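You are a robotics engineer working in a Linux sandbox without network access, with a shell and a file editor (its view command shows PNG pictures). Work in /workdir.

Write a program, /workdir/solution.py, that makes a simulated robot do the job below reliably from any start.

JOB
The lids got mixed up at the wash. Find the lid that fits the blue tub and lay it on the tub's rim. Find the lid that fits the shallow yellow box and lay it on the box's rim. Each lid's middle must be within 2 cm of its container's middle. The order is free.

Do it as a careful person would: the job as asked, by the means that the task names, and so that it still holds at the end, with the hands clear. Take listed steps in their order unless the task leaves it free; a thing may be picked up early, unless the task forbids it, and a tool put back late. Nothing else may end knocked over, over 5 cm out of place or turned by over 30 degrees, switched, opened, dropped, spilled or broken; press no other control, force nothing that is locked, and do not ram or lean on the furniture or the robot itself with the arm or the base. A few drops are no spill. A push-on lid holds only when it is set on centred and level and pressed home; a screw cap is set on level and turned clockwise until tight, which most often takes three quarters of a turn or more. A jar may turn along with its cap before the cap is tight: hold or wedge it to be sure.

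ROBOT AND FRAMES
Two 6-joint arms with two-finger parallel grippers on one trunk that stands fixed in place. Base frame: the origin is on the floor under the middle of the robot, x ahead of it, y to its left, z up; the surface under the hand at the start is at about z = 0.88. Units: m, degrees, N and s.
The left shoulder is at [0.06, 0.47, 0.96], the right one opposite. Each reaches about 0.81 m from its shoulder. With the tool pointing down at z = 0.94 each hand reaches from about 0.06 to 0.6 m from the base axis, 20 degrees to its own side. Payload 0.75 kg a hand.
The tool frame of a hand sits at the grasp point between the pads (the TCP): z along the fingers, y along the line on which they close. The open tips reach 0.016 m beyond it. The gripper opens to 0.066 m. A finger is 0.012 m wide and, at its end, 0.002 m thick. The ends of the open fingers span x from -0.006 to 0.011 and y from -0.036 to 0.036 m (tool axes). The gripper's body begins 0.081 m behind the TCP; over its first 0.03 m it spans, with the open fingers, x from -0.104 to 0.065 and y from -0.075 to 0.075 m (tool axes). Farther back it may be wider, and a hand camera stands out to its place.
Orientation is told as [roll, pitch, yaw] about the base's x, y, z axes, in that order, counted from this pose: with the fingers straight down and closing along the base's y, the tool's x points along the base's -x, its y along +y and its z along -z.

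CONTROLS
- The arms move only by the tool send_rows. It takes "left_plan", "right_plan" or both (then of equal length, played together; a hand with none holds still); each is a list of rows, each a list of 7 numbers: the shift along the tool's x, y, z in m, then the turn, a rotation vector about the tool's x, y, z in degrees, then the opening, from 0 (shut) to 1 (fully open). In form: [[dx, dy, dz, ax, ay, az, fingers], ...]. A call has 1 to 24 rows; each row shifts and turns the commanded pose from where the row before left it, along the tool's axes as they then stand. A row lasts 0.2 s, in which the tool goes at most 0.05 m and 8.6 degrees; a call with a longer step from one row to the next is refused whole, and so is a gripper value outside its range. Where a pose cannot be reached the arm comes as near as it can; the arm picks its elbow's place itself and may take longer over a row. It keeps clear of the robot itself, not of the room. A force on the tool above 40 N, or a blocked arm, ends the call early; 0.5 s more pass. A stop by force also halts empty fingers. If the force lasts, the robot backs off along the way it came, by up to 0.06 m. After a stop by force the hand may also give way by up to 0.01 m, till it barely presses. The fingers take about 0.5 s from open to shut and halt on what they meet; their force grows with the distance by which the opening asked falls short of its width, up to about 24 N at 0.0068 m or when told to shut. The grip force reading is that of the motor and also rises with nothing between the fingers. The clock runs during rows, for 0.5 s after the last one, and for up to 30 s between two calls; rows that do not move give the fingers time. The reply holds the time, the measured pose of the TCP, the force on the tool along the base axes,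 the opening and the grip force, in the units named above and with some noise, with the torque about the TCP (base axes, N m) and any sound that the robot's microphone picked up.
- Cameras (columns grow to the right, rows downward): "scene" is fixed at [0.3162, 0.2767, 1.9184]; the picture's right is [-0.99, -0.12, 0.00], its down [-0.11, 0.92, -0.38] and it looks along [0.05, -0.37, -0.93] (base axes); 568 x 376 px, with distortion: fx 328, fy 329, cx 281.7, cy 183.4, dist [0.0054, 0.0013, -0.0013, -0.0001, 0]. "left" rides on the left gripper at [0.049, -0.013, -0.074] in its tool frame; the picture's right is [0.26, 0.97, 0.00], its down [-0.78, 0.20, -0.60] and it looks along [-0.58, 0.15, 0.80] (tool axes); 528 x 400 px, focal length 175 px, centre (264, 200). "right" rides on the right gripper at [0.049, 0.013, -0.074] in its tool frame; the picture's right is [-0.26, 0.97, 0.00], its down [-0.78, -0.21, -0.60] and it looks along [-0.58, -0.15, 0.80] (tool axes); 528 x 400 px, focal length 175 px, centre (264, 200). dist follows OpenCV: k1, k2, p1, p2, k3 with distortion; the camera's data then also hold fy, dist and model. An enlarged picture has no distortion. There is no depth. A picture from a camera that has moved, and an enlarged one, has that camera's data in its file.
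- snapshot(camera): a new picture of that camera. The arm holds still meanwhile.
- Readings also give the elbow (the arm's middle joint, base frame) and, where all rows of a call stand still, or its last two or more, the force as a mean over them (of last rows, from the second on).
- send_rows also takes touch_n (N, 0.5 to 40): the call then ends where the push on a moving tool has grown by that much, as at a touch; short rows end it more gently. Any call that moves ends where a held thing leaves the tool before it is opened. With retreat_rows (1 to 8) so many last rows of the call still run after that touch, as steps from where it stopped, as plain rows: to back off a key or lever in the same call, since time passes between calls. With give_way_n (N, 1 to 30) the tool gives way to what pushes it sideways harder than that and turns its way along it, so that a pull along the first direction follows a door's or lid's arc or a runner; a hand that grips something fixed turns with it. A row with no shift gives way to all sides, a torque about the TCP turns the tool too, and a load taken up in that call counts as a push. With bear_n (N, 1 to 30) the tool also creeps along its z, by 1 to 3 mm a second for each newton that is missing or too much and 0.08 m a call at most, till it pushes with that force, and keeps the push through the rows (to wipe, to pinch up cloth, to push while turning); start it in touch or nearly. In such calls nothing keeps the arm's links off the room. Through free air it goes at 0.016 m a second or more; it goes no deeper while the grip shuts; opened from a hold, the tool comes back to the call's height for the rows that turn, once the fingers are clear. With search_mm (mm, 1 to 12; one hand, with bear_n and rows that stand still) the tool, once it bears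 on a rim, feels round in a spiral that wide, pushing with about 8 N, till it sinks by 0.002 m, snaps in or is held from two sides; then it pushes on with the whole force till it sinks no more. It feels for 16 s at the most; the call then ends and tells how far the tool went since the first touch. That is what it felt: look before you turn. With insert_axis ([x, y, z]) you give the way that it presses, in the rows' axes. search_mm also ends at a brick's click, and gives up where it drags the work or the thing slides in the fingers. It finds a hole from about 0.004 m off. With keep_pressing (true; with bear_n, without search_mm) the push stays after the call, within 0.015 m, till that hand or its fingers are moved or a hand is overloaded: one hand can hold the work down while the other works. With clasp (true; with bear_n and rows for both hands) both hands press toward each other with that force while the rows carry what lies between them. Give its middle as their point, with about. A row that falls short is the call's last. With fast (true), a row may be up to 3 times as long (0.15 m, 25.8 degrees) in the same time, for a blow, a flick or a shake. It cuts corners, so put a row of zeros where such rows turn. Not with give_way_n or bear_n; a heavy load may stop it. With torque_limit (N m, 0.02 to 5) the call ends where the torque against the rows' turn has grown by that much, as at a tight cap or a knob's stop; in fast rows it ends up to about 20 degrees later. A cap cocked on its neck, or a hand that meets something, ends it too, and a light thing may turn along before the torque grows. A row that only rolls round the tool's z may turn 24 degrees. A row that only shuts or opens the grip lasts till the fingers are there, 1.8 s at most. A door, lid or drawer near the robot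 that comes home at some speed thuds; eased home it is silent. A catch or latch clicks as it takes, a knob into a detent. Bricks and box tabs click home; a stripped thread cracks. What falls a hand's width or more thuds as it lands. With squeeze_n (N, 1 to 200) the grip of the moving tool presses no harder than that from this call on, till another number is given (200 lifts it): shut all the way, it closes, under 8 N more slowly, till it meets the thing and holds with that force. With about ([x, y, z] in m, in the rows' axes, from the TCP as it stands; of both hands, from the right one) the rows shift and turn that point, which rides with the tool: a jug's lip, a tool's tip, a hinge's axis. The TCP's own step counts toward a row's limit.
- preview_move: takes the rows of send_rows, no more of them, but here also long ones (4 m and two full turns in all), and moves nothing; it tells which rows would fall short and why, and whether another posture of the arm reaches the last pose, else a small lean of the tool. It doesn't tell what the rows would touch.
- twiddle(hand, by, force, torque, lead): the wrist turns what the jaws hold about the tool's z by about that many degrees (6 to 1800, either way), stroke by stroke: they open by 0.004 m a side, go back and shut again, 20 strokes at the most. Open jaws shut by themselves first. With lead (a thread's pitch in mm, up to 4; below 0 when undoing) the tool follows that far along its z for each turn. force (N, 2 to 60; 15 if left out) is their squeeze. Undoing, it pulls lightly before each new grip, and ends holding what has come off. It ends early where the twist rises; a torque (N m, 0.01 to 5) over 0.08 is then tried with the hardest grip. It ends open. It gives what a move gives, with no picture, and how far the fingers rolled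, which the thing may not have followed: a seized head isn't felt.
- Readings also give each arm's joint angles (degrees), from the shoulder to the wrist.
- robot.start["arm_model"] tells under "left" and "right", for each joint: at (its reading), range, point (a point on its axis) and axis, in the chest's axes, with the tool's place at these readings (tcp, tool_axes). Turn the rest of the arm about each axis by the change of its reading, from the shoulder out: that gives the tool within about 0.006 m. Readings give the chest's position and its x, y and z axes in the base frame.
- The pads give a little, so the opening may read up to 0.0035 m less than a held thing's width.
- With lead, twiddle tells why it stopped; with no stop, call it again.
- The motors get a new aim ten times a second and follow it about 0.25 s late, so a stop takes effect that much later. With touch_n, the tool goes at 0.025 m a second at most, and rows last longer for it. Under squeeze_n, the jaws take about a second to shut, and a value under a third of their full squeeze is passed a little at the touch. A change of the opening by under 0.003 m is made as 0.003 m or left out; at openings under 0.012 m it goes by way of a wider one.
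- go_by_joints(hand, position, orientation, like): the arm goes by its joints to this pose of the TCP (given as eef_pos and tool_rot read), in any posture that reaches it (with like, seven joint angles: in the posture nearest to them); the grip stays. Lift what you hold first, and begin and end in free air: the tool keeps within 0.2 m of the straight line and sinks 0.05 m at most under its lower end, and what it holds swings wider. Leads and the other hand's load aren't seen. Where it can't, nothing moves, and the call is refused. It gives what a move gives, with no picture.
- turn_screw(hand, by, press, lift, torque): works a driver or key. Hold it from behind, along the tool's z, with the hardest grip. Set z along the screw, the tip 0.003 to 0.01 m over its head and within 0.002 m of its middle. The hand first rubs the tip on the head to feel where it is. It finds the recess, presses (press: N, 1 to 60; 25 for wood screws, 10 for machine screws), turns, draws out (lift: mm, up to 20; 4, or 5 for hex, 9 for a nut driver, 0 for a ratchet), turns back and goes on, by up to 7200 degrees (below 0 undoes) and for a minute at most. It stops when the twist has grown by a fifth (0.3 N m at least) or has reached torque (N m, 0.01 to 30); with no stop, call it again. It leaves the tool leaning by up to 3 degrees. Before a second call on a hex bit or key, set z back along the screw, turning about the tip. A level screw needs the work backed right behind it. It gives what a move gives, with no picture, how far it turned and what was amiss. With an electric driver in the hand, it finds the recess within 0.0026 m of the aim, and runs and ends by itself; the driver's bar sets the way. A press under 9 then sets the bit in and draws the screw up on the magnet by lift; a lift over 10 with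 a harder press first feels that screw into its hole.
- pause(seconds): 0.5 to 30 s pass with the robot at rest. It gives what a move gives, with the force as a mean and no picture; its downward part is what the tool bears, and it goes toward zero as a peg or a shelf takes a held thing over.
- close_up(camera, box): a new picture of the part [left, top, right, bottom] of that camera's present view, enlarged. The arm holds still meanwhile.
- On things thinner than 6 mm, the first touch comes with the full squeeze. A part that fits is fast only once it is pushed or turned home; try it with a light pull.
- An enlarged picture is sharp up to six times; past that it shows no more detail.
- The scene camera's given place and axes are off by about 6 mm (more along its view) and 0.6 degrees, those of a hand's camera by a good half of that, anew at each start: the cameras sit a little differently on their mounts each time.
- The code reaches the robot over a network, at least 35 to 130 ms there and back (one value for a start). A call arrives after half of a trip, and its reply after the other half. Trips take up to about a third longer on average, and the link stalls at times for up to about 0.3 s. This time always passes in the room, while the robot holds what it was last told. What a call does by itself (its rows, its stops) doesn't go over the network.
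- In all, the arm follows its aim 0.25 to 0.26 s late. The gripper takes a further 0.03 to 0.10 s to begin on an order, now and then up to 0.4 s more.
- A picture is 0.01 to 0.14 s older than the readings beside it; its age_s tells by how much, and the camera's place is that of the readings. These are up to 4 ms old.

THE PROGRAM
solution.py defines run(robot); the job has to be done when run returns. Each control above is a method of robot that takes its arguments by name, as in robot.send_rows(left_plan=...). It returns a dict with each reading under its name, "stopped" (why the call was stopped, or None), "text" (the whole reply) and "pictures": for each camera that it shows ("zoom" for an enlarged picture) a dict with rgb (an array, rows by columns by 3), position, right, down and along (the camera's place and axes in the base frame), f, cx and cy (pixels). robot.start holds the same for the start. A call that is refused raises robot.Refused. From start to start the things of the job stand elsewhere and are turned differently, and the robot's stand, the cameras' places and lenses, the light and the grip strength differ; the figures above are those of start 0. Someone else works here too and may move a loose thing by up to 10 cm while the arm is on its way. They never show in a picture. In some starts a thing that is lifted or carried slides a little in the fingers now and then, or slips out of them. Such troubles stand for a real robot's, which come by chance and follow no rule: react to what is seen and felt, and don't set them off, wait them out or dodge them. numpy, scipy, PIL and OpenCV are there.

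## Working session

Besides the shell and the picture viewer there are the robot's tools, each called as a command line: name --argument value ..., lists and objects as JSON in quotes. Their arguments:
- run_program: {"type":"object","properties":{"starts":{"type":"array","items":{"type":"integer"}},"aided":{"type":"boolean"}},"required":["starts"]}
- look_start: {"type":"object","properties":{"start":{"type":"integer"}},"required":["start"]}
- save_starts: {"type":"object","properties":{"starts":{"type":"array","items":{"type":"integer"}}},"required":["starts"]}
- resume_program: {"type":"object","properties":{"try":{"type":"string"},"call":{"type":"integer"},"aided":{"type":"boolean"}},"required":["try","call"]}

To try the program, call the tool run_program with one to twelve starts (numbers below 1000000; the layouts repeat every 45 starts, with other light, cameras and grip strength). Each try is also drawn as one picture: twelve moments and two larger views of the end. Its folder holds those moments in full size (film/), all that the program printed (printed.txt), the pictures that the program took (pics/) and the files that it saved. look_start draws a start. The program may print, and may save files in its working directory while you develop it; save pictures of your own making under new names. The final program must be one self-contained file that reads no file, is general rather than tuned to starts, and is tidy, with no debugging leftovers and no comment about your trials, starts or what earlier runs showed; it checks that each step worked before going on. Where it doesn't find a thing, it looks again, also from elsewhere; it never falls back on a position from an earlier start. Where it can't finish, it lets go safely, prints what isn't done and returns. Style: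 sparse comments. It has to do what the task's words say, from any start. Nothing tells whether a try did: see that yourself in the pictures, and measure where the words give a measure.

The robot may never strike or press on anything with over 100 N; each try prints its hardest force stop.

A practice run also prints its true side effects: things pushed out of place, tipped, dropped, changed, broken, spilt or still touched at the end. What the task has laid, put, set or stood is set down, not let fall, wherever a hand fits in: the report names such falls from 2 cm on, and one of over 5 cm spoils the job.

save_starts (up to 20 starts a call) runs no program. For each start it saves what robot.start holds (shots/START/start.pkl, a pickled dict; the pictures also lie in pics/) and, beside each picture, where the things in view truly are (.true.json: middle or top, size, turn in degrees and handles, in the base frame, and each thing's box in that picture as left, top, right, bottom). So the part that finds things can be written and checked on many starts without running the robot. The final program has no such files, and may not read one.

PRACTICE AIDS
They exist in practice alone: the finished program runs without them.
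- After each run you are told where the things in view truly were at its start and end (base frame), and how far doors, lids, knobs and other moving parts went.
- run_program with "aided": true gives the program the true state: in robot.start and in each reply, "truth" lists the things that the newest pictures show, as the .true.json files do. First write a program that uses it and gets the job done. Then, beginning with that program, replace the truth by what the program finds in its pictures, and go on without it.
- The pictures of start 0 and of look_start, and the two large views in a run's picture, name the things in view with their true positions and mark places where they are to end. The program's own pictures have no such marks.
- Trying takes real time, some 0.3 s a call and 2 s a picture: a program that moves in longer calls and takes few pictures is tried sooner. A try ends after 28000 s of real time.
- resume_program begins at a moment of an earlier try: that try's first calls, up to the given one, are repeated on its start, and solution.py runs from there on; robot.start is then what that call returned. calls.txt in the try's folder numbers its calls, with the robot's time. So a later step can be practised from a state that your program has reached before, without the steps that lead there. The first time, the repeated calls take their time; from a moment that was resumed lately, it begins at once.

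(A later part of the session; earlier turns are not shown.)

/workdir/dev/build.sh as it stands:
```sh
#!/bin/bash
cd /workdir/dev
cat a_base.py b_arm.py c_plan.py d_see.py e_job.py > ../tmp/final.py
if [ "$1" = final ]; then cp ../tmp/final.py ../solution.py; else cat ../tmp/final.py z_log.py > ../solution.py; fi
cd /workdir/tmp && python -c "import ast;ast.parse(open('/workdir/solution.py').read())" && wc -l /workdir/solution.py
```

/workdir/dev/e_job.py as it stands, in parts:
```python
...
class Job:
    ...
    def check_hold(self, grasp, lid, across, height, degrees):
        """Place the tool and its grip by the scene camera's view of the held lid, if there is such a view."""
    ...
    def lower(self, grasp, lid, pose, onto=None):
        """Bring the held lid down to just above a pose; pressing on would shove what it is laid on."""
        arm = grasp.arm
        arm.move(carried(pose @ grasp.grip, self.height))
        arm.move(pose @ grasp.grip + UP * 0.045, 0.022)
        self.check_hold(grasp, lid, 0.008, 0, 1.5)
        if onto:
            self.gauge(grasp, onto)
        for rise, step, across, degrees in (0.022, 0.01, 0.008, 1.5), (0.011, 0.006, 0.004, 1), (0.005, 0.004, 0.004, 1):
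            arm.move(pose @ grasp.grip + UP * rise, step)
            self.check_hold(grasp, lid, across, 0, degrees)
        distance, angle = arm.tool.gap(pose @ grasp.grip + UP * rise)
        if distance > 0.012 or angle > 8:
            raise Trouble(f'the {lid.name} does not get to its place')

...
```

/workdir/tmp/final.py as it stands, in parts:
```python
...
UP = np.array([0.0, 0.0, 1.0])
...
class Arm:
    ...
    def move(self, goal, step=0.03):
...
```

```bash
cd /workdir/dev; cat a_base.py b_arm.py c_plan.py
```

```text
"""Lay the fitting lids on the blue tub and on the yellow box.

A lid is wider than the jaws open, so it is pinched by its faces at an edge, laid on the rim
a little short so that the lower finger stays outside the wall, and then pushed to the middle.
"""
import itertools
import warnings
from contextlib import suppress
from dataclasses import dataclass, replace

import cv2
import numpy as np
from scipy import ndimage
from scipy.spatial.transform import Rotation

TABLE = 0.88
UP = np.array([0.0, 0.0, 1.0])
TIP = 0.016
LID_THICKNESS = 0.008
FLANGE = 0.004
OVERHANG = 0.002
WALL = 0.003
STAND_RADIUS = 0.05


class Trouble(Exception):
    """A step did not work out."""


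def rot_y(degrees):
    c, s = np.cos(np.radians(degrees)), np.sin(np.radians(degrees))
    return np.array([[c, 0, s], [0, 1, 0], [-s, 0, c]])


def rot_z(degrees):
    c, s = np.cos(np.radians(degrees)), np.sin(np.radians(degrees))
    return np.array([[c, -s, 0], [s, c, 0], [0, 0, 1]])


def turn(vector):
    return Rotation.from_rotvec(vector).as_matrix()


def turn_vector(R):
    return Rotation.from_matrix(R).as_rotvec()


def heading(vector):
    return np.degrees(np.arctan2(vector[1], vector[0]))


def tool_axes(yaw, pitch, roll):
    """Fingers toward yaw and pitched below the level; at roll 0 the jaws close level."""
    return rot_z(yaw) @ rot_y(90 + pitch) @ rot_z(roll)


@dataclass(frozen=True)
class Pose:
    p: np.ndarray
    R: np.ndarray

    def __matmul__(self, other):
        return Pose(self.p + self.R @ other.p, self.R @ other.R)

    def __add__(self, shift):
        return Pose(self.p + shift, self.R)

    def inverse(self):
        return Pose(-self.R.T @ self.p, self.R.T)

    def apply(self, points):
        return np.asarray(points) @ self.R.T + self.p

    def at_height(self, z):
        return self + UP * (z - self.p[2])

    def gap(self, other):
        """Distance in m and angle in degrees to another pose."""
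        angle = np.degrees(np.linalg.norm(turn_vector(self.R.T @ other.R)))
        return np.linalg.norm(other.p - self.p), angle

    def line_to(self, other, step, angle_step):
        distance, angle = self.gap(other)
        count = int(max(1, np.ceil(distance / step), np.ceil(angle / angle_step)))
        vector = turn_vector(self.R.T @ other.R)
        return [Pose(self.p + (other.p - self.p) * k, self.R @ turn(vector * k))
                for k in np.arange(1, count + 1) / count]

    @property
    def yaw(self):
        return heading(self.R[:, 0])

    @property
    def tilt(self):
        return np.degrees(np.arccos(np.clip(self.R[2, 2], -1, 1)))

    def levelled(self):
        return Pose(self.p, rot_z(self.yaw))


@dataclass(eq=False)
class Thing:
    """A box-shaped thing. Its pose is the middle of its top, with x along its length."""
    name: str
    colour: str
    length: float
    width: float
    height: float
    hollow: bool
    pose: Pose = None
    stand: Pose = None

    def half(self, side):
        """Distance from the middle to a side; sides count quarter turns from +x."""
        return (self.length, self.width)[side % 2] / 2

    @property
    def depth(self):
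        return self.height if self.hollow else LID_THICKNESS

    @property
    def raised(self):
        return self.pose.p[2] - self.depth > TABLE + 0.045


def lid_for(container):
    return Thing('lid of the ' + container.name, container.colour, container.length + 2 * OVERHANG,
                 container.width + 2 * OVERHANG, FLANGE, False)


class Arm:
    """Kinematics and straight moves of one arm, with the joints' friction lag fed forward.

    pose is the tool as read from the motors, tool is where the cameras place it, and error lies between them.
    """
    JOINTS = [0, 1, 3, 4, 5, 6]
    LAG = np.array([0.25, 0.85, 0.55, 0.3, 0.35, 0.3])
    PARKED = np.array([-35.0, -45.0, 105.0, 0.0, 70.0, 0.0])
    FINGERS_DOWN = np.diag([-1.0, 1.0, -1.0])

    def __init__(self, robot, side, readings):
        self.robot, self.side, self.readings = robot, side, readings
        model = robot.start['arm_model'][side]
        points = np.array(model['point']) + robot.start['chest position']
        tcp = np.array(model['tcp']) + robot.start['chest position']
        self.sign = -1 if side == 'left' else 1
        self.limits = np.array(model['range'])[self.JOINTS]
        self.shoulder = points[1]
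        upper = points[3] - points[1]
        self.upper = np.linalg.norm(upper)
        self.fore = np.linalg.norm(points[5] - points[3])
        self.hand = np.linalg.norm(tcp - points[5])
        outward = rot_z(self.sign * model['at'][0])[:, 0]
        self.crook = np.degrees(np.arctan2(upper @ outward, upper[2])) - model['at'][1]
        self.opening = 1.0
        self.error = Pose(np.zeros(3), np.eye(3))
        self.sag = np.array([0.0, -0.7, -0.35, 0.0, 0.0, 0.0])
        self.command = self.forward(self.joints + self.sag)

    @property
    def pose(self):
        R = Rotation.from_euler('xyz', self.readings[self.side + '_tool_rot'], degrees=True).as_matrix()
        return Pose(np.array(self.readings[self.side + '_eef_pos']), R @ self.FINGERS_DOWN)

    @property
    def tool(self):
        return self.pose @ self.error

    @tool.setter
    def tool(self, seen):
        self.error = self.pose.inverse() @ seen

    @property
    def joints(self):
        return np.array(self.readings[self.side + '_joint angles'])[self.JOINTS]

    @property
    def width(self):
        return self.readings[self.side + '_gripper_width']

    def elbow(self, q):
        return self.shoulder + rot_z(self.sign * q[0]) @ rot_y(q[1] + self.crook)[:, 2] * self.upper

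    def forward(self, q):
        fore = rot_z(self.sign * q[0]) @ rot_y(q[1] + q[2])
        R = fore @ rot_z(self.sign * q[3]) @ rot_y(q[4]) @ rot_z(self.sign * q[5])
        return Pose(self.elbow(q) + fore[:, 2] * self.fore + R[:, 2] * self.hand, R)

    def solve(self, pose, bend):
        """Joint angles for a pose with the wrist bent to the given side, ranges aside."""
        wrist = pose.p - self.hand * pose.R[:, 2] - self.shoulder
        cosine = (wrist @ wrist - self.upper ** 2 - self.fore ** 2) / (2 * self.upper * self.fore)
        fold = np.arccos(np.clip(cosine, -1, 1))
        lean = np.arctan2(np.hypot(*wrist[:2]), wrist[2]) - np.arctan2(
            self.fore * np.sin(fold), self.upper + self.fore * np.cos(fold))
        swing, lift, fold = heading(wrist), np.degrees(lean) - self.crook, np.degrees(fold) + self.crook
        M = (rot_z(swing) @ rot_y(lift + fold)).T @ pose.R
        return np.array([self.sign * swing, lift, fold, self.sign * heading(bend * M[:2, 2]),
                         bend * np.degrees(np.arccos(np.clip(M[2, 2], -1, 1))),
                         self.sign * heading(bend * M[2, :2] * [-1, 1])])

    def slack(self, q):
        """Degrees left to the nearest joint stop, stretched or folded elbow, or straight wrist."""
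        stops = np.minimum(q - self.limits[:, 0], self.limits[:, 1] - q).min()
        return min(stops, q[2] - self.crook - 18, 168 - q[2], abs(q[4]) - 14, 115 - abs(q[0]))

    def path_slack(self, poses, bend):
        """The least slack on straight moves through the poses."""
        line = poses[:1] + [pose for a, b in zip(poses, poses[1:]) for pose in a.line_to(b, 0.03, 6)]
        q = np.array([self.solve(pose, bend) for pose in line])
        if len(q) > 1 and np.abs(np.diff(q, axis=0)).max() > 60:
            return -90.0
        return min(self.slack(row) for row in q)

    @property
    def bend(self):
        return 1 if self.joints[4] >= 0 else -1

    def note(self, reply):
        self.readings.update(reply)
        if reply['stopped'] or any('out of reach' in key for key in reply):
            self.command = self.forward(self.joints + self.sag)
        if reply['stopped']:
            raise Trouble(f"the {self.side} arm stopped: {reply['stopped']}")

    def swing_to(self, pose, bend):
        """Change posture through free air. Where the robot finds no way, a pose close by will do."""
        like = np.insert(self.solve(pose, bend), 2, 0).tolist()
        with warnings.catch_warnings():
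            warnings.simplefilter('ignore')
            angles = Rotation.from_matrix(pose.R @ self.FINGERS_DOWN).as_euler('xyz', degrees=True).tolist()
        for goal in (pose + UP * rise for rise in (0, 0.003, 0.006, 0.009)):
            with suppress(self.robot.Refused):
                reply = self.robot.go_by_joints(hand=self.side, position=goal.p.tolist(), orientation=angles, like=like)
                self.command, self.error = goal, Pose(np.zeros(3), np.eye(3))
                return self.note(reply)
        raise Trouble(f'the {self.side} arm finds no way to its next pose')

    @property
    def parked(self):
        return np.abs(self.joints - self.PARKED).max() < 6

    def park(self):
        self.swing_to(self.forward(self.PARKED), 1)

    def send(self, rows):
        for first in range(0, len(rows), 24):
            self.note(self.robot.send_rows(**{self.side + '_plan': rows[first:first + 24]}))

    def move(self, goal, step=0.03):
        goal, bend = goal @ self.error.inverse(), self.bend
        q = self.solve(self.pose, bend)
        lag = self.solve(self.command, bend) - q - self.sag
        line = self.pose.line_to(goal, step, 200 * step)
        swiftest = np.abs(np.diff([q] + [self.solve(pose, bend) for pose in line], axis=0)).max()
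        if swiftest > 12:
            step *= max(0.25, 12 / swiftest)
            line = self.pose.line_to(goal, step, 200 * step)
        rows, travel = [], np.zeros(6)
        for pose in line:
            change = (self.solve(pose, bend) - q + 180) % 360 - 180
            q = q + change
            lag = np.clip(lag + change * 2.5, np.minimum(lag, -self.LAG), np.maximum(lag, self.LAG))
            travel = np.where(travel * change > 0, travel + change, change)
            for aim in self.command.line_to(self.forward(q + self.sag + lag), 0.048, 8.4):
                row = self.command.inverse() @ aim
                rows.append([*row.p.tolist(), *np.degrees(turn_vector(row.R)).tolist(), self.opening])
                self.command = aim
        self.send(rows)
        if self.bend == bend:
            seen = self.solve(self.command, bend) - self.solve(self.pose, bend) - self.LAG * np.sign(travel)
            self.sag += np.where(np.abs(travel) > 1, 0.6, 0) * np.clip(seen - self.sag, -2, 2)

    def reach(self, goal, step=0.03, within=0.0015):
        """Move, and correct by the readings until the tool is there."""
        for _ in range(5):
            self.move(goal, step)
            distance, angle = self.tool.gap(goal)
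            if distance < within and angle < 0.8:
                return
        if distance > 0.012:
            raise Trouble(f'the {self.side} hand does not get to its goal')

    def set_jaws(self, opening, rows=1):
        stages = np.linspace(self.opening, opening, rows + 1)[1:]
        self.opening = float(opening)
        self.send([[0, 0, 0, 0, 0, 0, float(stage)] for stage in stages])


# The hand as balls (x, y, z, radius) in the tool frame: rail, camera, bracket, motor, wrist, finger roots.
HAND = np.array(
    [(x, y, -0.087, 0.012) for x in (-0.012, 0.012) for y in (-0.064, -0.04, 0.04, 0.064)]
    + [(0.052, 0, -0.077, 0.025), (-0.045, 0, -0.1, 0.025), (-0.087, 0, -0.118, 0.028)]
    + [(0, 0, -0.11, 0.036), (0, 0, -0.15, 0.038), (0, 0, -0.2, 0.045)]
    + [(x, y, -0.05, 0.014) for x in (-0.016, 0.016) for y in (-0.04, 0.04)])
BACK_OFF = 0.04
SURVEY_RISE = 0.06
CARRY_RISE = 0.1
SWING_RISE = 0.045
PUSH_RISE = 0.13
PUSH_GAP = 0.025


def obstacles(things, lifted=None):
    """The things and their stands as upright prisms: (pose of the top, half sizes, rounding, depth)."""
    prisms = []
    for thing in things:
        if thing is not lifted:
            prisms.append((thing.pose.levelled(), np.array([thing.half(0), thing.half(1)]), 0, thing.depth))
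        if thing.stand:
            prisms.append((thing.stand, np.zeros(2), thing.half(0) - 0.005 if thing.hollow else STAND_RADIUS, 1))
    return prisms


def clearance(tool, prisms):
    points, radii = tool.apply(HAND[:, :3]), HAND[:, 3]
    least = (points[:, 2] - radii).min() - TABLE
    for top, half, rounding, depth in prisms:
        local = (points - top.p) @ top.R
        beside = np.linalg.norm(np.maximum(np.abs(local[:, :2]) - half, 0), axis=1) - rounding
        above = np.maximum(local[:, 2], -depth - local[:, 2])
        least = min(least, (np.hypot(np.maximum(beside, 0), np.maximum(above, 0)) - radii).min())
    return least


def backed_off(tool, distance=BACK_OFF):
    return tool + -distance * rot_z(heading(tool.R[:, 2]))[:, 0]


def crowding(gap):
    return 6 * max(0, 1 - gap / 0.035) ** 2


def straining(slack):
    return 4 * max(0, 1 - slack / 20) ** 2


def tipped(pose, downhill, hinge, degrees):
    """The pose tilted toward a heading of its own frame, about a line through its point hinge."""
    axis = Pose(hinge, rot_z(downhill))
    return pose @ axis @ Pose(np.zeros(3), rot_y(degrees)) @ axis.inverse()


def take_pose(lid, grip):
    """The tool's pose for the pinch. The lid gets tipped on its stand, which keeps the hand's rail high."""
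    inward = grip.R[:, 2]
    lever = STAND_RADIUS - grip.p @ inward
    tilt = min(8, np.degrees(0.015 / lever))
    return tipped(lid.pose.levelled(), heading(inward), inward * STAND_RADIUS - UP * LID_THICKNESS, tilt) @ grip


def lay_pose(container, lid, grip, side, end):
    """The lid's pose at release: far edge on the rim, and short enough for the lower finger to pass the wall.

    grip is the tool in the lid's frame, side the gripped side, and end (0 or 1) the way round.
    """
    outward = rot_z(90 * side)[:, 0]
    tips = grip.apply([[-0.006, 0, TIP], [0.009, 0, TIP]]) @ outward
    short = container.half(side) - tips.min() + 0.01
    flat = Pose(container.pose.p + UP * FLANGE, rot_z(container.pose.yaw + 180 * end))
    flat = flat + flat.R @ outward * short
    for tilt in range(3, 19):
        pose = tipped(flat, 90 * side + 180, -outward * lid.half(side) - UP * FLANGE, tilt)
        if clearance(pose @ grip, []) > 0.016:
            break
    return pose


def resting(pose, container):
    """A lid's pose, laid level on the rim."""
    return pose.levelled().at_height(container.pose.p[2] + (FLANGE + LID_THICKNESS) / 2)


@dataclass
class Grasp:
    arm: Arm
    bend: int
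    grip: Pose
    side: int
    end: int
    cost: float


def edge_grips(lid):
    """Pinches at the lid's edges whose lower finger misses the stand: (side, tool in the lid's frame, cost)."""
    for side, slant, roll in itertools.product(range(4), range(-40, 41, 5), (-90, 90)):
        reach = lid.half(side + 1) - 0.022
        for along in np.linspace(-reach, reach, 2 * int(reach / 0.015) + 1):
            free = STAND_RADIUS + 0.003
            depth = min(0.02, lid.half(side) - np.sqrt(max(0, free ** 2 - max(0, abs(along) - 0.008) ** 2)))
            if depth > 0.016:
                R = tool_axes(90 * side + 180 + slant, 0, roll)
                tip = rot_z(90 * side) @ [lid.half(side) - depth, along, -LID_THICKNESS / 2]
                cost = (slant / 25) ** 2 + (along / reach) ** 2
                yield side, Pose(tip - R[:, 2] * TIP, R), cost


def carried(tool, height, pitch=0):
    """The tool raised, with its jaws closing upright."""
    return Pose(tool.p, tool_axes(heading(tool.R[:, 2]), pitch, np.copysign(90, tool.R[2, 1]))).at_height(height)


def aloft(tool, height):
    """Where swings to and from a pose near the work begin and end."""
    return carried(tool, height + SWING_RISE, 20)


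def watch_pose(arm, point):
    """A pose from which the hand's camera looks down at the counter round a point."""
    yaw, distance = heading(point - arm.shoulder), np.linalg.norm((point - arm.shoulder)[:2])
    short = max(0.25, distance - 0.3)
    R = tool_axes(yaw, heading([short, 0.29]) + 3, 0)
    return Pose(point - short * rot_z(yaw)[:, 0], R).at_height(TABLE + 0.42)


def slewed(tool, degrees):
    return Pose(tool.p, rot_z(degrees) @ tool.R)


def plan_grasp(arms, lid, container, others, height):
    """The arm, pinch and way round with the most room at both ends of the carry."""
    prisms = obstacles(others + [container, lid])
    later = obstacles(others + [container, lid], lifted=lid)
    options = []
    for side, grip, cost in edge_grips(lid):
        take = take_pose(lid, grip)
        ways = [(arm, bend) for arm in arms for bend in (1, -1) if arm.slack(arm.solve(take, bend)) > 2]
        if not ways:
            continue
        gap = min(clearance(take, prisms), clearance(backed_off(take), prisms))
        if gap < 0.006:
            continue
        # Close to the robot the counter is least likely to be cluttered.
        cost += crowding(gap) + 10 * max(0, np.hypot(*backed_off(take, 0.09).p[:2]) - 0.45)
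        for end in (0, 1):
            give = lay_pose(container, lid, grip, side, end) @ grip
            for arm, bend in ways:
                slack = min(arm.slack(arm.solve(pose, bend)) for pose in (take, slewed(give, -4), slewed(give, 4)))
                if slack > 1:
                    gap = min(clearance(give, later), clearance(backed_off(give), later))
                    if gap > 0.006:
                        total = cost + crowding(gap) + 0.7 * (arm.sign * grip.R[2, 1] < 0)
                        options.append((Grasp(arm, bend, grip, side, end, total + 1.5 * straining(slack)), take, give))
    best = None
    for grasp, take, give in sorted(options, key=lambda option: option[0].cost):
        if best and grasp.cost >= best.cost:
            break
        ready = backed_off(take)
        path = [aloft(ready, height), ready + UP * SURVEY_RISE, ready, take, carried(take, height),
                carried(give, height), give, backed_off(give), carried(backed_off(give), height)]
        slack = grasp.arm.path_slack(path, grasp.bend)
        grasp.cost += 0.3 * straining(slack)
        if slack > 2 and (best is None or grasp.cost < best.cost):
            best = grasp
    return best


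@dataclass
class Push:
    arm: Arm
    bend: int
    start: Pose
    finish: Pose
    cost: float


def plan_push(arms, start, finish, things):
    """Shut fingers, pointing steeply down, whose leading edge goes from one point to another."""
    prisms = obstacles(things)
    way = (finish - start) / np.linalg.norm(finish - start)
    outline = np.array([[-0.009, 0, 0.003], [0.011, 0, 0.003], [0.001, -0.005, 0.003], [0.001, 0.005, 0.003]])
    options = []
    for pitch, slant, roll in itertools.product((60, 72, 85), (0, -40, 40, -90, 90, 180), (0, 90, -90, 180)):
        if slant == 180 and pitch < 72:
            continue
        R = tool_axes(heading(way) + slant, pitch, roll)
        edge = max(outline @ R.T, key=lambda point: point @ way)
        ends = [Pose(start - edge, R), Pose(finish - edge, R)]
        gap = min(clearance(pose, prisms) for pose in ends)
        for arm, bend in itertools.product(arms, (1, -1)):
            slack = min(arm.slack(arm.solve(pose, bend)) for pose in [ends[0] + UP * PUSH_RISE] + ends)
            if slack > 2 and gap > 0.006:
                cost = (straining(slack) + crowding(gap) + ((pitch - 68) / 15) ** 2 + abs(slant) / 60
                        + 0.3 * (roll % 180 != 0))
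                options.append(Push(arm, bend, *ends, cost))
    for push in sorted(options, key=lambda option: option.cost):
        if push.arm.path_slack([push.start + UP * PUSH_RISE, push.start, push.finish], push.bend) > 2:
            return push
    return None
```

```bash
cd /workdir/dev; cat d_see.py; cat z_log.py; cat y_fault.py; cat sum.sh lg.sh; ls ../runs
```

```text
# Corners round one finger in the tool frame, with y counted from its pad.
FINGER = np.array([(-0.008, -0.002, 0.02), (-0.008, 0.005, 0.02), (0.013, -0.002, 0.02), (0.013, 0.005, 0.02),
                   (0.022, 0.035, -0.03), (0.022, 0.07, -0.05), (-0.03, 0.07, -0.075), (-0.03, -0.002, -0.075)])


def colour_cast(rgb):
    """Channel gains that make the greyish parts of a picture grey, and the level at which it burns out."""
    pixels = rgb[::4, ::4].reshape(-1, 3) + 1
    white = max(225, np.percentile(pixels.min(axis=1), 99))
    pixels = pixels[(pixels.max(axis=1) < white - 10) & (pixels.max(axis=1) > 70)]
    gains = np.ones(3)
    for limit in (1.6, 1.35, 1.25):
        grey = pixels[(pixels * gains).max(axis=1) < limit * (pixels * gains).min(axis=1)]
        if len(grey) > 300:
            gains = np.median(grey[:, 1:2] / grey, axis=0)
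    return gains, white


class View:
    """A picture with its camera."""

    def __init__(self, picture, cast=None):
        axes = np.stack([picture['right'], picture['down'], picture['along']], axis=1)
        self.pose = Pose(np.array(picture['position'], float), Rotation.from_matrix(axes).as_matrix())
        self.focal = np.array([picture['f'], picture.get('fy', picture['f'])])
        self.centre = np.array([picture['cx'], picture['cy']])
        self.dist = picture.get('dist', np.zeros(5))
        rgb = np.asarray(picture['rgb'], np.float32)
        self.size = np.array(rgb.shape[1::-1])
        self.cast = gains, white = cast or colour_cast(rgb)
        unburnt = np.clip((white - 5 - rgb) / 35, 0, 1)
        self.rgb = (rgb * (1 + unburnt * (gains - 1))).astype(np.float32)
        self.free = np.pad(np.ones(self.size[::-1] - 4, np.uint8), 2)

    def project(self, points):
        local = (points - self.pose.p) @ self.pose.R
        x, y = np.moveaxis(local[..., :2] / np.maximum(local[..., 2:], 1e-3), -1, 0)
        k1, k2, p1, p2, k3 = self.dist
        r = np.minimum(x * x + y * y, 2)
        gain = 1 + r * (k1 + r * (k2 + r * k3)) + 2 * (p1 * y + p2 * x)
        return np.stack([x * gain + p2 * r, y * gain + p1 * r], axis=-1) * self.focal + self.centre - 0.5

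    def shows(self, pixels):
        column, row = np.moveaxis(np.clip(pixels + 0.5, 0, self.size - 1).astype(int), -1, 0)
        return self.free[row, column] > 0

    def hide_fingers(self, tool, width):
        for sign in (-1, 1):
            corners = self.project(tool.apply((FINGER + [0, width / 2, 0]) * [1, sign, 1]))
            cv2.fillConvexPoly(self.free, cv2.convexHull(corners.astype(np.int32)), 0)


def sample(image, pixels):
    return cv2.remap(image, pixels.astype(np.float32), None, cv2.INTER_LINEAR, borderMode=cv2.BORDER_REPLICATE)


def tint(rgb, colour):
    """How clearly pixels have the colour, from 0 to 1."""
    r, g, b = np.moveaxis(rgb, -1, 0)
    excess = 0.96 * b - np.maximum(r, g) + 2 if colour == 'blue' else g - b - 1.2 * np.abs(r - g)
    return np.clip((excess - 7) / (0.12 * rgb.max(axis=-1) + 3), 0, 1)


def outline(thing, inset=0.0, depth=0.0, count=120):
    """Points round a level rectangle in the thing's frame, and the outward direction at each."""
    points, outward = [], []
    for side in range(4):
        R = rot_z(90 * side)
        along = np.linspace(-1, 1, count) * (thing.half(side + 1) - inset - 0.007)
        points.append(R[:, 0] * (thing.half(side) - inset) + np.outer(along, R[:, 1]) - UP * depth)
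        outward.append(np.tile(R[:, 0], (count, 1)))
    return np.concatenate(points), np.concatenate(outward)


def sighted_through(thing, points, eye):
    """Whether the lines from points to an eye, all in the thing's frame, cross its top."""
    share = points[:, 2] / (points[:, 2] - eye[2] + 1e-9)
    crossing = points + share[:, None] * (eye - points)
    return (share > -0.05) & (share < 1) & np.all(np.abs(crossing[:, :2]) < [thing.half(0), thing.half(1)], axis=1)


def visible_edges(thing, pose, view, cover):
    """The thing's edges that face the camera and are not hidden under cover."""
    eye = pose.inverse().apply(view.pose.p)
    parts = [outline(thing)]
    points, outward = outline(thing, depth=thing.height)
    facing = np.sum((eye - points) * outward, axis=1) > 0
    parts.append((points[facing], outward[facing]))
    if thing.hollow:
        parts.append(outline(thing, WALL))
        points, outward = outline(thing, WALL, thing.height - WALL)
        open_to_view = sighted_through(thing, points, eye)
        parts.append((points[open_to_view], outward[open_to_view]))
    points, outward = (np.concatenate(part) for part in zip(*parts))
    pixels = view.project(pose.apply(points))
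    keep = view.shows(pixels)
    if cover:
        to_cover = cover.pose.inverse()
        keep &= ~sighted_through(cover, (to_cover @ pose).apply(points), to_cover.apply(view.pose.p))
    spacing = np.linalg.norm(np.diff(pixels, axis=0, append=pixels[-1:]), axis=1)
    run = np.cumsum(keep * ndimage.median_filter(spacing, 3))
    picked = np.unique(np.searchsorted(run, np.linspace(0, run[-1], 240)[1:-1]))
    return points[picked], outward[picked]


def edge_steps(view, thing, pose, points, outward, span):
    """Search across each edge point for sharp steps with the thing's colour on their inner side.

    Returns the search directions, the steps' offsets and weights, and the colour just inside each point.
    """
    pixels = view.project(pose.apply(points))
    tangents = view.project(pose.apply(points + 0.001 * np.cross(UP, outward))) - pixels
    tangents /= np.linalg.norm(tangents, axis=1, keepdims=True) + 1e-9
    normals = tangents[:, ::-1] * [1, -1]

    def inside(others):
        return np.sum((pixels - view.project(pose.apply(others))) * normals, axis=1)

    normals *= np.sign(inside(points * [0.5, 0.5, 0]))[:, None]
    offsets = np.arange(-span - 45, span + 6)
    lines = pixels[:, None] + normals[:, None] * offsets[:, None]
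    rgb = np.mean([sample(view.rgb, lines + tangents[:, None] * k) for k in (-3, -1.5, 0, 1.5, 3)], axis=0)
    slope = ndimage.gaussian_filter1d(rgb, 0.7, axis=1, order=1)
    sharp = np.linalg.norm(slope - ndimage.median_filter(slope, (1, 13, 1)), axis=2)
    strength = np.clip((sharp - 1.5) / (sharp + 3), 0, 1)
    glare = 0.6 * np.clip((rgb.min(axis=2) - view.cast[1] + 35) / 15, 0, 1)
    colour = np.roll(ndimage.maximum_filter1d(np.maximum(tint(rgb, thing.colour), glare), 3, axis=1), 3, axis=1)
    before, after = np.roll(sharp, 1, axis=1), np.roll(sharp, -1, axis=1)
    weights = strength * (0.1 + 0.9 * colour) * (sharp > before) * (sharp >= after)
    if not thing.hollow:
        # A lid's top is plain: steps with further steps inside them belong to something else.
        top = points * [1, 1, 0]
        clutter = np.cumsum(np.maximum(strength - 0.25, 0), axis=1)
        backs = np.clip(inside(top), 0, 15) + 4, np.clip(inside(top - 0.04 * outward), 4, 45)
        columns = [np.maximum(np.arange(len(offsets)) - back.astype(int)[:, None], 0) for back in backs]
        near, far = (np.take_along_axis(clutter, at, 1) for at in columns)
        weights *= 0.2 + 0.8 * np.exp(-1.5 * np.maximum(near - far, 0))
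    weights *= (np.abs(offsets) <= span) & view.shows(lines)
    peaks = offsets + 0.5 * (before - after) / np.minimum(before + after - 2 * sharp, -1e-6)
    best = np.argsort(-weights, axis=1)[:, :4 + span // 15]
    return normals, np.take_along_axis(peaks, best, 1), np.take_along_axis(weights, best, 1), colour[:, span + 45]


@dataclass
class Fit:
    """score is about the share of the outline that lies on edges; support leaves out where it seems hidden."""
    u: np.ndarray
    pose: Pose
    score: float
    support: float

    @property
    def good(self):
        return self.score > 0.17 and self.support > 0.42

    @property
    def sure(self):
        return self.good and self.score > 0.3


@dataclass
class Leeway:
    """How a pose may be off: standard deviations of shifts, and of turns about a pivot."""
    pivot: np.ndarray
    shifts: np.ndarray
    degrees: tuple

    def moved(self, pose, u):
        R = turn(np.radians(self.degrees) * u[3:])
        return Pose(self.pivot + R @ (pose.p - self.pivot) + u[:3] @ self.shifts, R @ pose.R)


def match(view, thing, guess, leeway, cover, base, blurs, span=None):
    """Distinct fits near guess moved by base, best first, from random draws of edge steps."""
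    noise = 2.5
    pose = leeway.moved(guess, base)
    points, outward = visible_edges(thing, pose, view, cover)
    if len(points) < 20:
        return []
    nudged = [leeway.moved(guess, base + 0.01 * axis) for axis in np.eye(6)]
    pixels = view.project(pose.apply(points))
    rates = np.stack([view.project(other.apply(points)) - pixels for other in nudged], axis=2) / 0.01
    span = span or int(np.clip(2.5 * np.percentile(np.linalg.norm(rates, axis=2), 80), 8, 110))
    normals, peaks, weights, colour = edge_steps(view, thing, pose, points, outward, span)
    rates = np.einsum('ni,nik->nk', normals, rates)
    likely = np.exp(-0.5 * peaks ** 2 / (2 * np.sum(rates ** 2, axis=1, keepdims=True) + 4))
    chances = (likely * weights ** 2).ravel() + 1e-12
    drawn = np.random.default_rng(0).choice(len(chances), (60 + 8 * span, 6), p=chances / chances.sum())
    rows = rates[drawn // peaks.shape[1]]
    trials = rows.transpose(0, 2, 1) @ np.linalg.solve(rows @ rows.transpose(0, 2, 1) + 2 * np.eye(6),
                                                       peaks.ravel()[drawn][..., None])
    trials = base + np.vstack([np.zeros(6), trials[..., 0]])
    for blur in blurs:
        misses = (peaks - ((trials - base) @ rates.T)[..., None]).astype(np.float32)
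        pulls = weights * np.exp(-0.5 * np.minimum((misses / blur) ** 2, 50))
        nearest = pulls.argmax(axis=2)[..., None]
        miss, pull = (np.take_along_axis(values, nearest, 2)[..., 0] for values in (misses, pulls))
        weighted = pull[:, None] * rates.T / noise ** 2
        information = weighted @ rates + np.eye(6)
        trials = trials + np.linalg.solve(information, weighted @ miss[..., None] - trials[..., None])[..., 0]
    scores = pull.sum(axis=1) / (len(points) + 20) - 0.007 * np.sum(trials ** 2, axis=1)
    fits = []
    for k in np.argsort(-scores)[:100]:
        if all(np.abs(rates @ (trials[k] - other.u)).mean() > 2.5 for other in fits):
            support = pull[k].sum() / (0.1 + 0.9 * colour).sum()
            fits.append(Fit(trials[k], leeway.moved(guess, trials[k]), scores[k], support))
    return fits


def fit(view, thing, guess, leeway, cover=None):
    """The pose near a guess at which the thing's edges best match the picture."""
    fits = match(view, thing, guess, leeway, cover, np.zeros(6), (6, 4, 3, 3))
    for count, span, blurs in (8, 20, (4, 3, 2, 2)), (4, 10, (2, 1.5, 1.5)), (3, 6, (1.5, 1.2, 1, 1)):
        fits = [new for old in fits[:count] for new in match(view, thing, guess, leeway, cover, old.u, blurs, span)[:1]]
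        fits.sort(key=lambda result: -result.score)
    return fits[0] if fits else Fit(np.zeros(6), guess, 0, 0)


def sight_leeway(view, pose, across, height, tilt, yaw):
    """Leeway of a pose seen from above, where a change of height runs along the line of sight."""
    sight = view.pose.p - pose.p
    return Leeway(pose.p, np.array([[across, 0, 0], [0, across, 0], sight / sight[2] * height]), (tilt, tilt, yaw))


def sightings(view, thing, count=3):
    """Rough level poses of the best rectangles of the thing's colour and size anywhere within reach."""
    cell = 0.003
    grid = np.stack(np.meshgrid(np.arange(0.12, 0.9, cell), np.arange(-0.8, 0.8, cell), 0), axis=-1)[:, :, 0]
    radius = int(thing.length / cell * 0.65)
    around = np.stack(np.meshgrid(*[np.arange(-radius, radius + 1) * cell] * 2, 0), axis=-1)[:, :, 0]
    best = np.zeros(grid.shape[:2] + (3,))
    for z in TABLE + np.array([0.01, 0.07, 0.13, 0.19]):
        pixels = view.project(grid + UP * z)
        rgb = cv2.GaussianBlur(sample(view.rgb, pixels), (0, 0), 0.8)
        colour = (tint(rgb, thing.colour) * view.shows(pixels)).astype(np.float32)
        # Slopes are squared as complex numbers, so that opposite ones add up and crossing ones cancel.
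        slopes = np.sum((np.gradient(rgb, axis=1) + 1j * np.gradient(rgb, axis=0)) ** 2, axis=2)
        slopes *= cv2.dilate(colour, np.ones((3, 3))) / (np.abs(slopes) + 150)
        for yaw in range(0, 180, 6):
            beyond = np.abs(around @ rot_z(yaw))[..., :2] - [thing.half(0), thing.half(1)]
            border = np.exp(-0.5 * (beyond.max(axis=2) / 0.004) ** 2)
            border *= np.sign(beyond[..., 0] - beyond[..., 1]) / border.sum()
            body = (beyond.max(axis=2) < 0) * 1.0
            edges = cv2.filter2D((slopes * np.exp(-2j * np.radians(yaw))).real.astype(np.float32), -1, border)
            score = edges * np.sqrt(np.maximum(cv2.filter2D(colour, -1, body / body.sum()), 0))
            better = score > best[..., 0]
            best[better] = np.stack(np.broadcast_arrays(score[better], z, yaw), axis=1)
    poses = []
    while len(poses) < count and best[..., 0].max() > 0.08:
        at = np.unravel_index(best[..., 0].argmax(), grid.shape[:2])
        pose = Pose(grid[at] + UP * best[at][1], rot_z(best[at][2]))
        poses.append(pose)
        for z in np.unique(best[..., 1]):
            spot = pose.p + (view.pose.p - pose.p) * (z - pose.p[2]) / (view.pose.p[2] - pose.p[2])
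            best[(best[..., 1] == z) & (np.linalg.norm((grid - spot)[..., :2], axis=2) < 0.5 * thing.width), 0] = 0
    return poses


def seen_grip(view, lid, pose, grip):
    """The grip moved to where the upper finger shows on the top of the held lid."""
    steps = np.linspace(-0.04, 0.04, 81)
    along, across = np.meshgrid(steps, steps)
    shifts = along[..., None] * grip.R[:, 2] + across[..., None] * grip.R[:, 0]
    points = (grip.apply([0, 0, TIP]) + shifts) * [1, 1, 0]
    on_lid = np.all(np.abs(points[..., :2]) < [lid.half(0) - 0.002, lid.half(1) - 0.002], axis=2)
    rgb = sample(view.rgb, view.project(pose.apply(points)))
    contrast = np.linalg.norm(rgb - np.median(rgb[on_lid], axis=0), axis=2) * (1 - 0.8 * tint(rgb, lid.colour))
    covered = np.clip(contrast / np.percentile(contrast[on_lid], 99) * 6 - 2, -1, 1) * on_lid
    wedge = (along < 0) & (np.abs(across) < 0.005 - 0.3 * along)
    overlap = cv2.filter2D(covered, -1, wedge * 1.0, borderType=cv2.BORDER_CONSTANT)
    best = np.unravel_index(overlap.argmax(), overlap.shape)
    return grip + shifts[best] if overlap[best] > 30 and np.linalg.norm(shifts[best]) < 0.022 else grip


def share_in_view(view, thing, pose):
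    """How much of the outline is in the picture with room to spare, with weight on the worst side."""
    sides = view.shows(view.project(pose.apply(outline(thing, -0.012, count=12)[0]))).reshape(4, -1).mean(axis=1)
    return (sides.mean() + sides.min()) / 2


def merit(view, thing, result):
    """A fit's score, less for a thing that is partly out of view or whose colour goes on beyond its outline."""
    band = np.zeros_like(view.free)
    for inset, value in (-0.022, 1), (-0.004, 0):
        corners = np.concatenate([outline(thing, inset, depth, 2)[0] for depth in (0, thing.depth)])
        pixels = view.project(result.pose.apply(corners)).round().astype(np.int32)
        cv2.fillConvexPoly(band, cv2.convexHull(pixels), value)
    colours = tint(view.rgb[band * view.free > 0], thing.colour)
    return result.score * (1 - colours.sum() / (len(colours) + 1)) ** 2 * share_in_view(view, thing, result.pose)


class Scene:
    """The fixed camera."""

    def __init__(self, robot):
        self.robot = robot
        self.shift = np.zeros(3)
        self.whole = None

    def view(self, picture, cast=None):
        return View({**picture, 'position': picture['position'] + self.shift}, cast)

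    def overview(self):
        self.whole = self.view(self.robot.snapshot(camera='scene')['pictures']['scene'])
        return self.whole

    def zoom(self, thing, pose):
        pixels = self.whole.project(pose.apply(outline(thing, -0.06, count=2)[0]))
        box = np.clip([pixels.min(axis=0), pixels.max(axis=0)], 0, self.whole.size).astype(int)
        if np.min(box[1] - box[0]) < 25:
            return self.overview()
        reply = self.robot.close_up(camera='scene', box=box.ravel().tolist())
        return self.view(reply['pictures']['zoom'], self.whole.cast)

    def locate(self, thing, guess, *spreads, cover=None):
        view = self.zoom(thing, guess)
        return fit(view, thing, guess, sight_leeway(view, guess, *spreads), cover)

    def along_sight(self, pose, rise):
        sight = self.whole.pose.p - pose.p
        return pose + sight / sight[2] * rise




# ---- development logging (not part of the final program) ----
import pickle, builtins, traceback, sys
_f = open('log.txt', 'w')
def plog(*a): builtins.print(*a, file=_f, flush=True)
np.set_printoptions(precision=1, suppress=True, linewidth=160)
LOG = []; TRUTH = {}; STATE = {}
TN = {'blue tub': 'blue tub', 'lid of the blue tub': 'blue tub lid', 'yellow box': 'yellow food box', 'lid of the yellow box': 'yellow food box lid'}
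def _stack(n=2):
    return '/'.join(f.name for f in traceback.extract_stack()[:-n] if f.name in dir(Job) and not f.name.startswith('_'))
def _tp(n):
    x = TRUTH.get(TN[n])
    return x and Pose(np.array([*x['centre'][:2], x['centre'][2] + x['size'][2] / 2]), rot_z(x['yaw'] + (90 if 'yellow' in n else 0)))
def _rel(col):
    c, l = [_tp(n) for n in TN if col in n]
    if not c or not l: return ''
    d = c.inverse() @ l; x = TRUTH[[v for v in TN.values() if col in v][1]]
    return 'rel %s y%.0f t%s c %s' % ((d.p * 1000).round(), (d.yaw + 90) % 180 - 90, x.get('tilt'), (c.p * 1000).round())
class Spy:
    def __init__(s, robot): s._r = robot; s.start = robot.start; s.Refused = robot.Refused; s._see(robot.start)
    def _see(s, rep):
        for x in rep.get('truth') or []:
            o = TRUTH.get(x['name'])
            if o is not None and 'pen' not in x['name'] and 'tub lid' not in x['name'] and 'box lid' not in x['name'] and np.linalg.norm(np.subtract(o['centre'], x['centre'])) > 0.006: plog('CHANGED', x['name'], o['centre'], x['centre'], STATE.get('t'))
            TRUTH[x['name']] = x
        STATE.update({k: v for k, v in rep.items() if k == 't' or k.startswith(('left_', 'right_'))})
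    def __getattr__(s, n):
        def call(**k):
            try: rep = getattr(s._r, n)(**k)
            except s._r.Refused as e:
                plog('REFUSED', n, _stack(), str(e)[:300]); raise
            s._see(rep)
            if rep.get('stopped') or any('out of reach' in key for key in rep): plog('NOTE', _stack(), rep.get('stopped'), [(a, str(b)[:80]) for a, b in rep.items() if 'reach' in a], STATE.get('t'))
            for key, v in rep.items():
                if 'sound' in key or 'hear' in key: plog('SOUND', _stack(), v)
            if n in ('snapshot', 'close_up'):
                pic = dict(list(rep['pictures'].values())[0]); pic['rgb'] = cv2.imencode('.png', pic['rgb'])[1]
                LOG.append(dict(tag=_stack(), pic=pic, truth=dict(TRUTH), rd=dict(STATE), fits=[]))
            return rep
        return call
_fit = fit
def fit(view, thing, guess, leeway, cover=None):
    r = _fit(view, thing, guess, leeway, cover); T = _tp(thing.name)
    LOG[-1]['fits'].append(dict(name=thing.name, guess=(guess.p, guess.R), pose=(r.pose.p, r.pose.R), score=r.score, support=r.support, leeway=(leeway.pivot, leeway.shifts, leeway.degrees), cam=view.pose.p, cast=view.cast, believed=thing.pose and (thing.pose.p, thing.pose.R)))
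    if 'search' not in _stack(1): plog('  #%d %s %s s%.2f u%.2f%s  moved %s %.1f' % (len(LOG) - 1, _stack(1).replace('attempt/','').replace('bring/','').replace('centre/',''), thing.name[:3] + thing.colour[0], r.score, r.support, '' if r.good else ' BAD', (r.pose.p - guess.p) * 1000, guess.gap(r.pose)[1]),
         '' if T is None else 'err %s' % ((r.pose.p - T.p) * 1000).round(), _rel(thing.colour) if 'check_hold' in _stack(1) or 'miss' in _stack(1) or 'check_lid' in _stack(1) else '')
    return r
_sg = seen_grip
def seen_grip(view, lid, pose, grip):
    g = _sg(view, lid, pose, grip); plog('     grip', 'NONE' if g is grip else ((g.p - grip.p) @ grip.R * 1000)[[2, 0]]); return g
_jaws = Arm.set_jaws
def set_jaws(self, opening, rows=1):
    _jaws(self, opening, rows)
    if opening == 0: plog('  shut', _stack(), self.side, 'w', self.width, 'E', self.error.p * 1000, '%.1f' % np.degrees(np.linalg.norm(turn_vector(self.error.R))), 't', STATE['t'])
Arm.set_jaws = set_jaws
_run = run
def print(*a): plog('PRINT', *a); builtins.print(*a)
def run(robot):
    try: _run(Spy(robot))
    except BaseException:
        plog(traceback.format_exc()); raise
    finally:
        plog('END', STATE.get('t'), _rel('blue'), '|', _rel('yellow'))
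        pickle.dump(LOG, open('log.pkl', 'wb'))

# ---- fault injection ----
import hashlib
_key=round(float(0))
MODE={}
def _once(k):
    if MODE.get(k,0)>0: MODE[k]-=1; plog('FAULT',k); return True
_aim=Job.aim
def aim(self,grasp,container,lid):
    _aim(self,grasp,container,lid)
    if _once('aim'+lid.colour): raise Trouble('injected at aim')
Job.aim=aim
_lower=Job.lower
def lower(self,grasp,lid,pose):
    _lower(self,grasp,lid,pose)
    if _once('low'+lid.colour): raise Trouble('injected after lowering')
Job.lower=lower
_sight=sightings
def sightings(view,thing,count=3):
    return [] if MODE.get('blind') and view.size[0]==568 else _sight(view,thing,count)
_search=Job.search
def search(self,container,lid):
    _search(self,container,lid)
    for t in (container,lid):
        if 'bring' not in _stack(1) and self.pairs[0][0].pose and _stack(1).count('search')==1 and t.name in MODE.get('shift',{}) and (t.colour=='blue' or self.laid):
            t.pose=t.pose+np.array(MODE['shift'].pop(t.name)); plog('FAULT shift',t.name)
Job.search=search
_cl=Job.check_lid
def check_lid(self,container,lid):
    return False if MODE.get('nolid') and 'miss' in _stack(1) else _cl(self,container,lid)
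Job.check_lid=check_lid
_sip=Job.seen_past
def seen_past(self,container,lid,pose,across=0.001):
    r=_sip(self,container,lid,pose,across)
    return replace(r,score=0) if MODE.get('noplace') and across==0.001 else r
Job.seen_past=seen_past
_ch=Job.check_hold
def check_hold(self,*a):
    return False if MODE.get('nohold') else _ch(self,*a)
Job.check_hold=check_hold
_run3=run
def run(robot):
    y=[x for x in robot.start['truth'] if x['name']=='blue tub'][0]['yaw']
    MODE.update(dict(MODES).get(round(y),{})); plog('MODE',MODE)
    _run3(robot)
MODES=[(80,dict(shift={'blue tub':[.015,.012,0],'yellow box':[-.012,.015,0]})),(-57,dict(noplace=1)),(-5,dict(nohold=1)),(117,dict(blind=1)),(-160,dict(aimblue=1,aimyellow=1)),(87,dict(lowblue=1,lowyellow=1)),(-74,dict(blind=1)),(110,dict(nolid=1)),
       (129,dict(shift={'blue tub':[.05,-.04,0],'yellow box':[-.03,.05,0]})),(173,dict(shift={'lid of the blue tub':[-.04,.06,0],'lid of the yellow box':[.02,.03,0]}))]
#!/bin/bash
cd /workdir/runs; for r in $@; do echo -n "${r:4}: "; ../dev/lg.sh $r | awk '/lower.*ch/ {last=$0} /miss\/check_lid/ { if(last!=""){ split(last,a,"rel"); split($0,b,"rel"); match(last,/lid[by]/); printf "%s%s ->%s | ", substr(last,RSTART+3,1), a[2], b[2]; last=""} } /shut.*push/ {n++} /PRINT|NOTE/ {m=m" "substr($0,1,50)} END {print "pushes",n,m}'; done
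#!/bin/bash
# compact log view: lg.sh run [grep-pattern]
sed 's/ c \[[^]]*\]//g; s/  */ /g; s/\. / /g; s/\.\]/]/g; s/moved/m/; s/check_hold/ch/; s/\[ /[/g' /workdir/runs/$1/log.txt | grep -E "${2:-.}" | cut -c1-150
002_start1
003_start0
004_start0
005_start0
006_start1
006_start4
007_start1
008_start1
009_start10
009_start11
009_start12
009_start14
009_start19
009_start2
009_start3
009_start4
010_start0
010_start13
010_start15
010_start16
010_start17
010_start18
010_start48
010_start5
010_start6
010_start7
010_start8
010_start9
011_start0
012_start0
012_start10
013_start0
013_start10
013_start17
013_start4
016_start103
016_start46
016_start47
016_start56
016_start93
016_start95
017_start135
017_start136
017_start137
017_start138
017_start139
017_start140
017_start141
017_start142
017_start143
017_start144
017_start145
017_start146
018_start137
019_start140
020_start140
021_start137
021_start147
021_start148
021_start149
021_start150
021_start151
021_start152
021_start92
022_start180
022_start181
022_start183
022_start184
022_start187
022_start189
027_start180
027_start181
027_start183
027_start184
027_start189
027_start193
027_start196
027_start198
027_start240
028_start187
028_start188
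028_start193
028_start279
028_start93
029_start20
029_start21
029_start22
029_start23
029_start24
029_start25
029_start26
029_start27
029_start28
029_start29
029_start30
029_start31
030_start27
031_start117
031_start225
031_start226
031_start27
031_start65
031_start66
031_start69
031_start70
031_start72
031_start74
031_start75
031_start76
```

```bash
cd /workdir/dev; python - <<'E'
s=open('e_job.py').read()
old="""        for rise, step, across, degrees in (0.022, 0.01, 0.008, 1.5), (0.011, 0.006, 0.004, 1), (0.005, 0.004, 0.004, 1):
            arm.move(pose @ grasp.grip + UP * rise, step)
            self.check_hold(grasp, lid, across, 0, degrees)
"""
new="""        for rise, across, degrees in (0.022, 0.008, 1.5), (0.011, 0.004, 1), (0.005, 0.004, 1):
            arm.move(pose @ grasp.grip + UP * rise, 0.002 + rise / 3)
            self.check_hold(grasp, lid, across, 0, degrees)
"""
assert old in s
s=s.replace(old,new)
open('e_job.py','w').write(s)
E
sed -i 's#/miss\\/check_lid/#/ miss lid/#' sum.sh
sed -i "s/ or 'check_lid' in _stack(1) else/ or 'push' in _stack(1) else/" z_log.py
./build.sh; awk 'length>120{print FILENAME": "FNR}' ../tmp/final.py; python -m pyflakes ../tmp/final.py 2>&1 | head; cat sum.sh
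```

```text
1238 /workdir/solution.py
python3.13: No module named pyflakes
#!/bin/bash
cd /workdir/runs; for r in $@; do echo -n "${r:4}: "; ../dev/lg.sh $r | awk '/lower.*ch/ {last=$0} / miss lid/ { if(last!=""){ split(last,a,"rel"); split($0,b,"rel"); match(last,/lid[by]/); printf "%s%s ->%s | ", substr(last,RSTART+3,1), a[2], b[2]; last=""} } /shut.*push/ {n++} /PRINT|NOTE/ {m=m" "substr($0,1,50)} END {print "pushes",n,m}'; done
```

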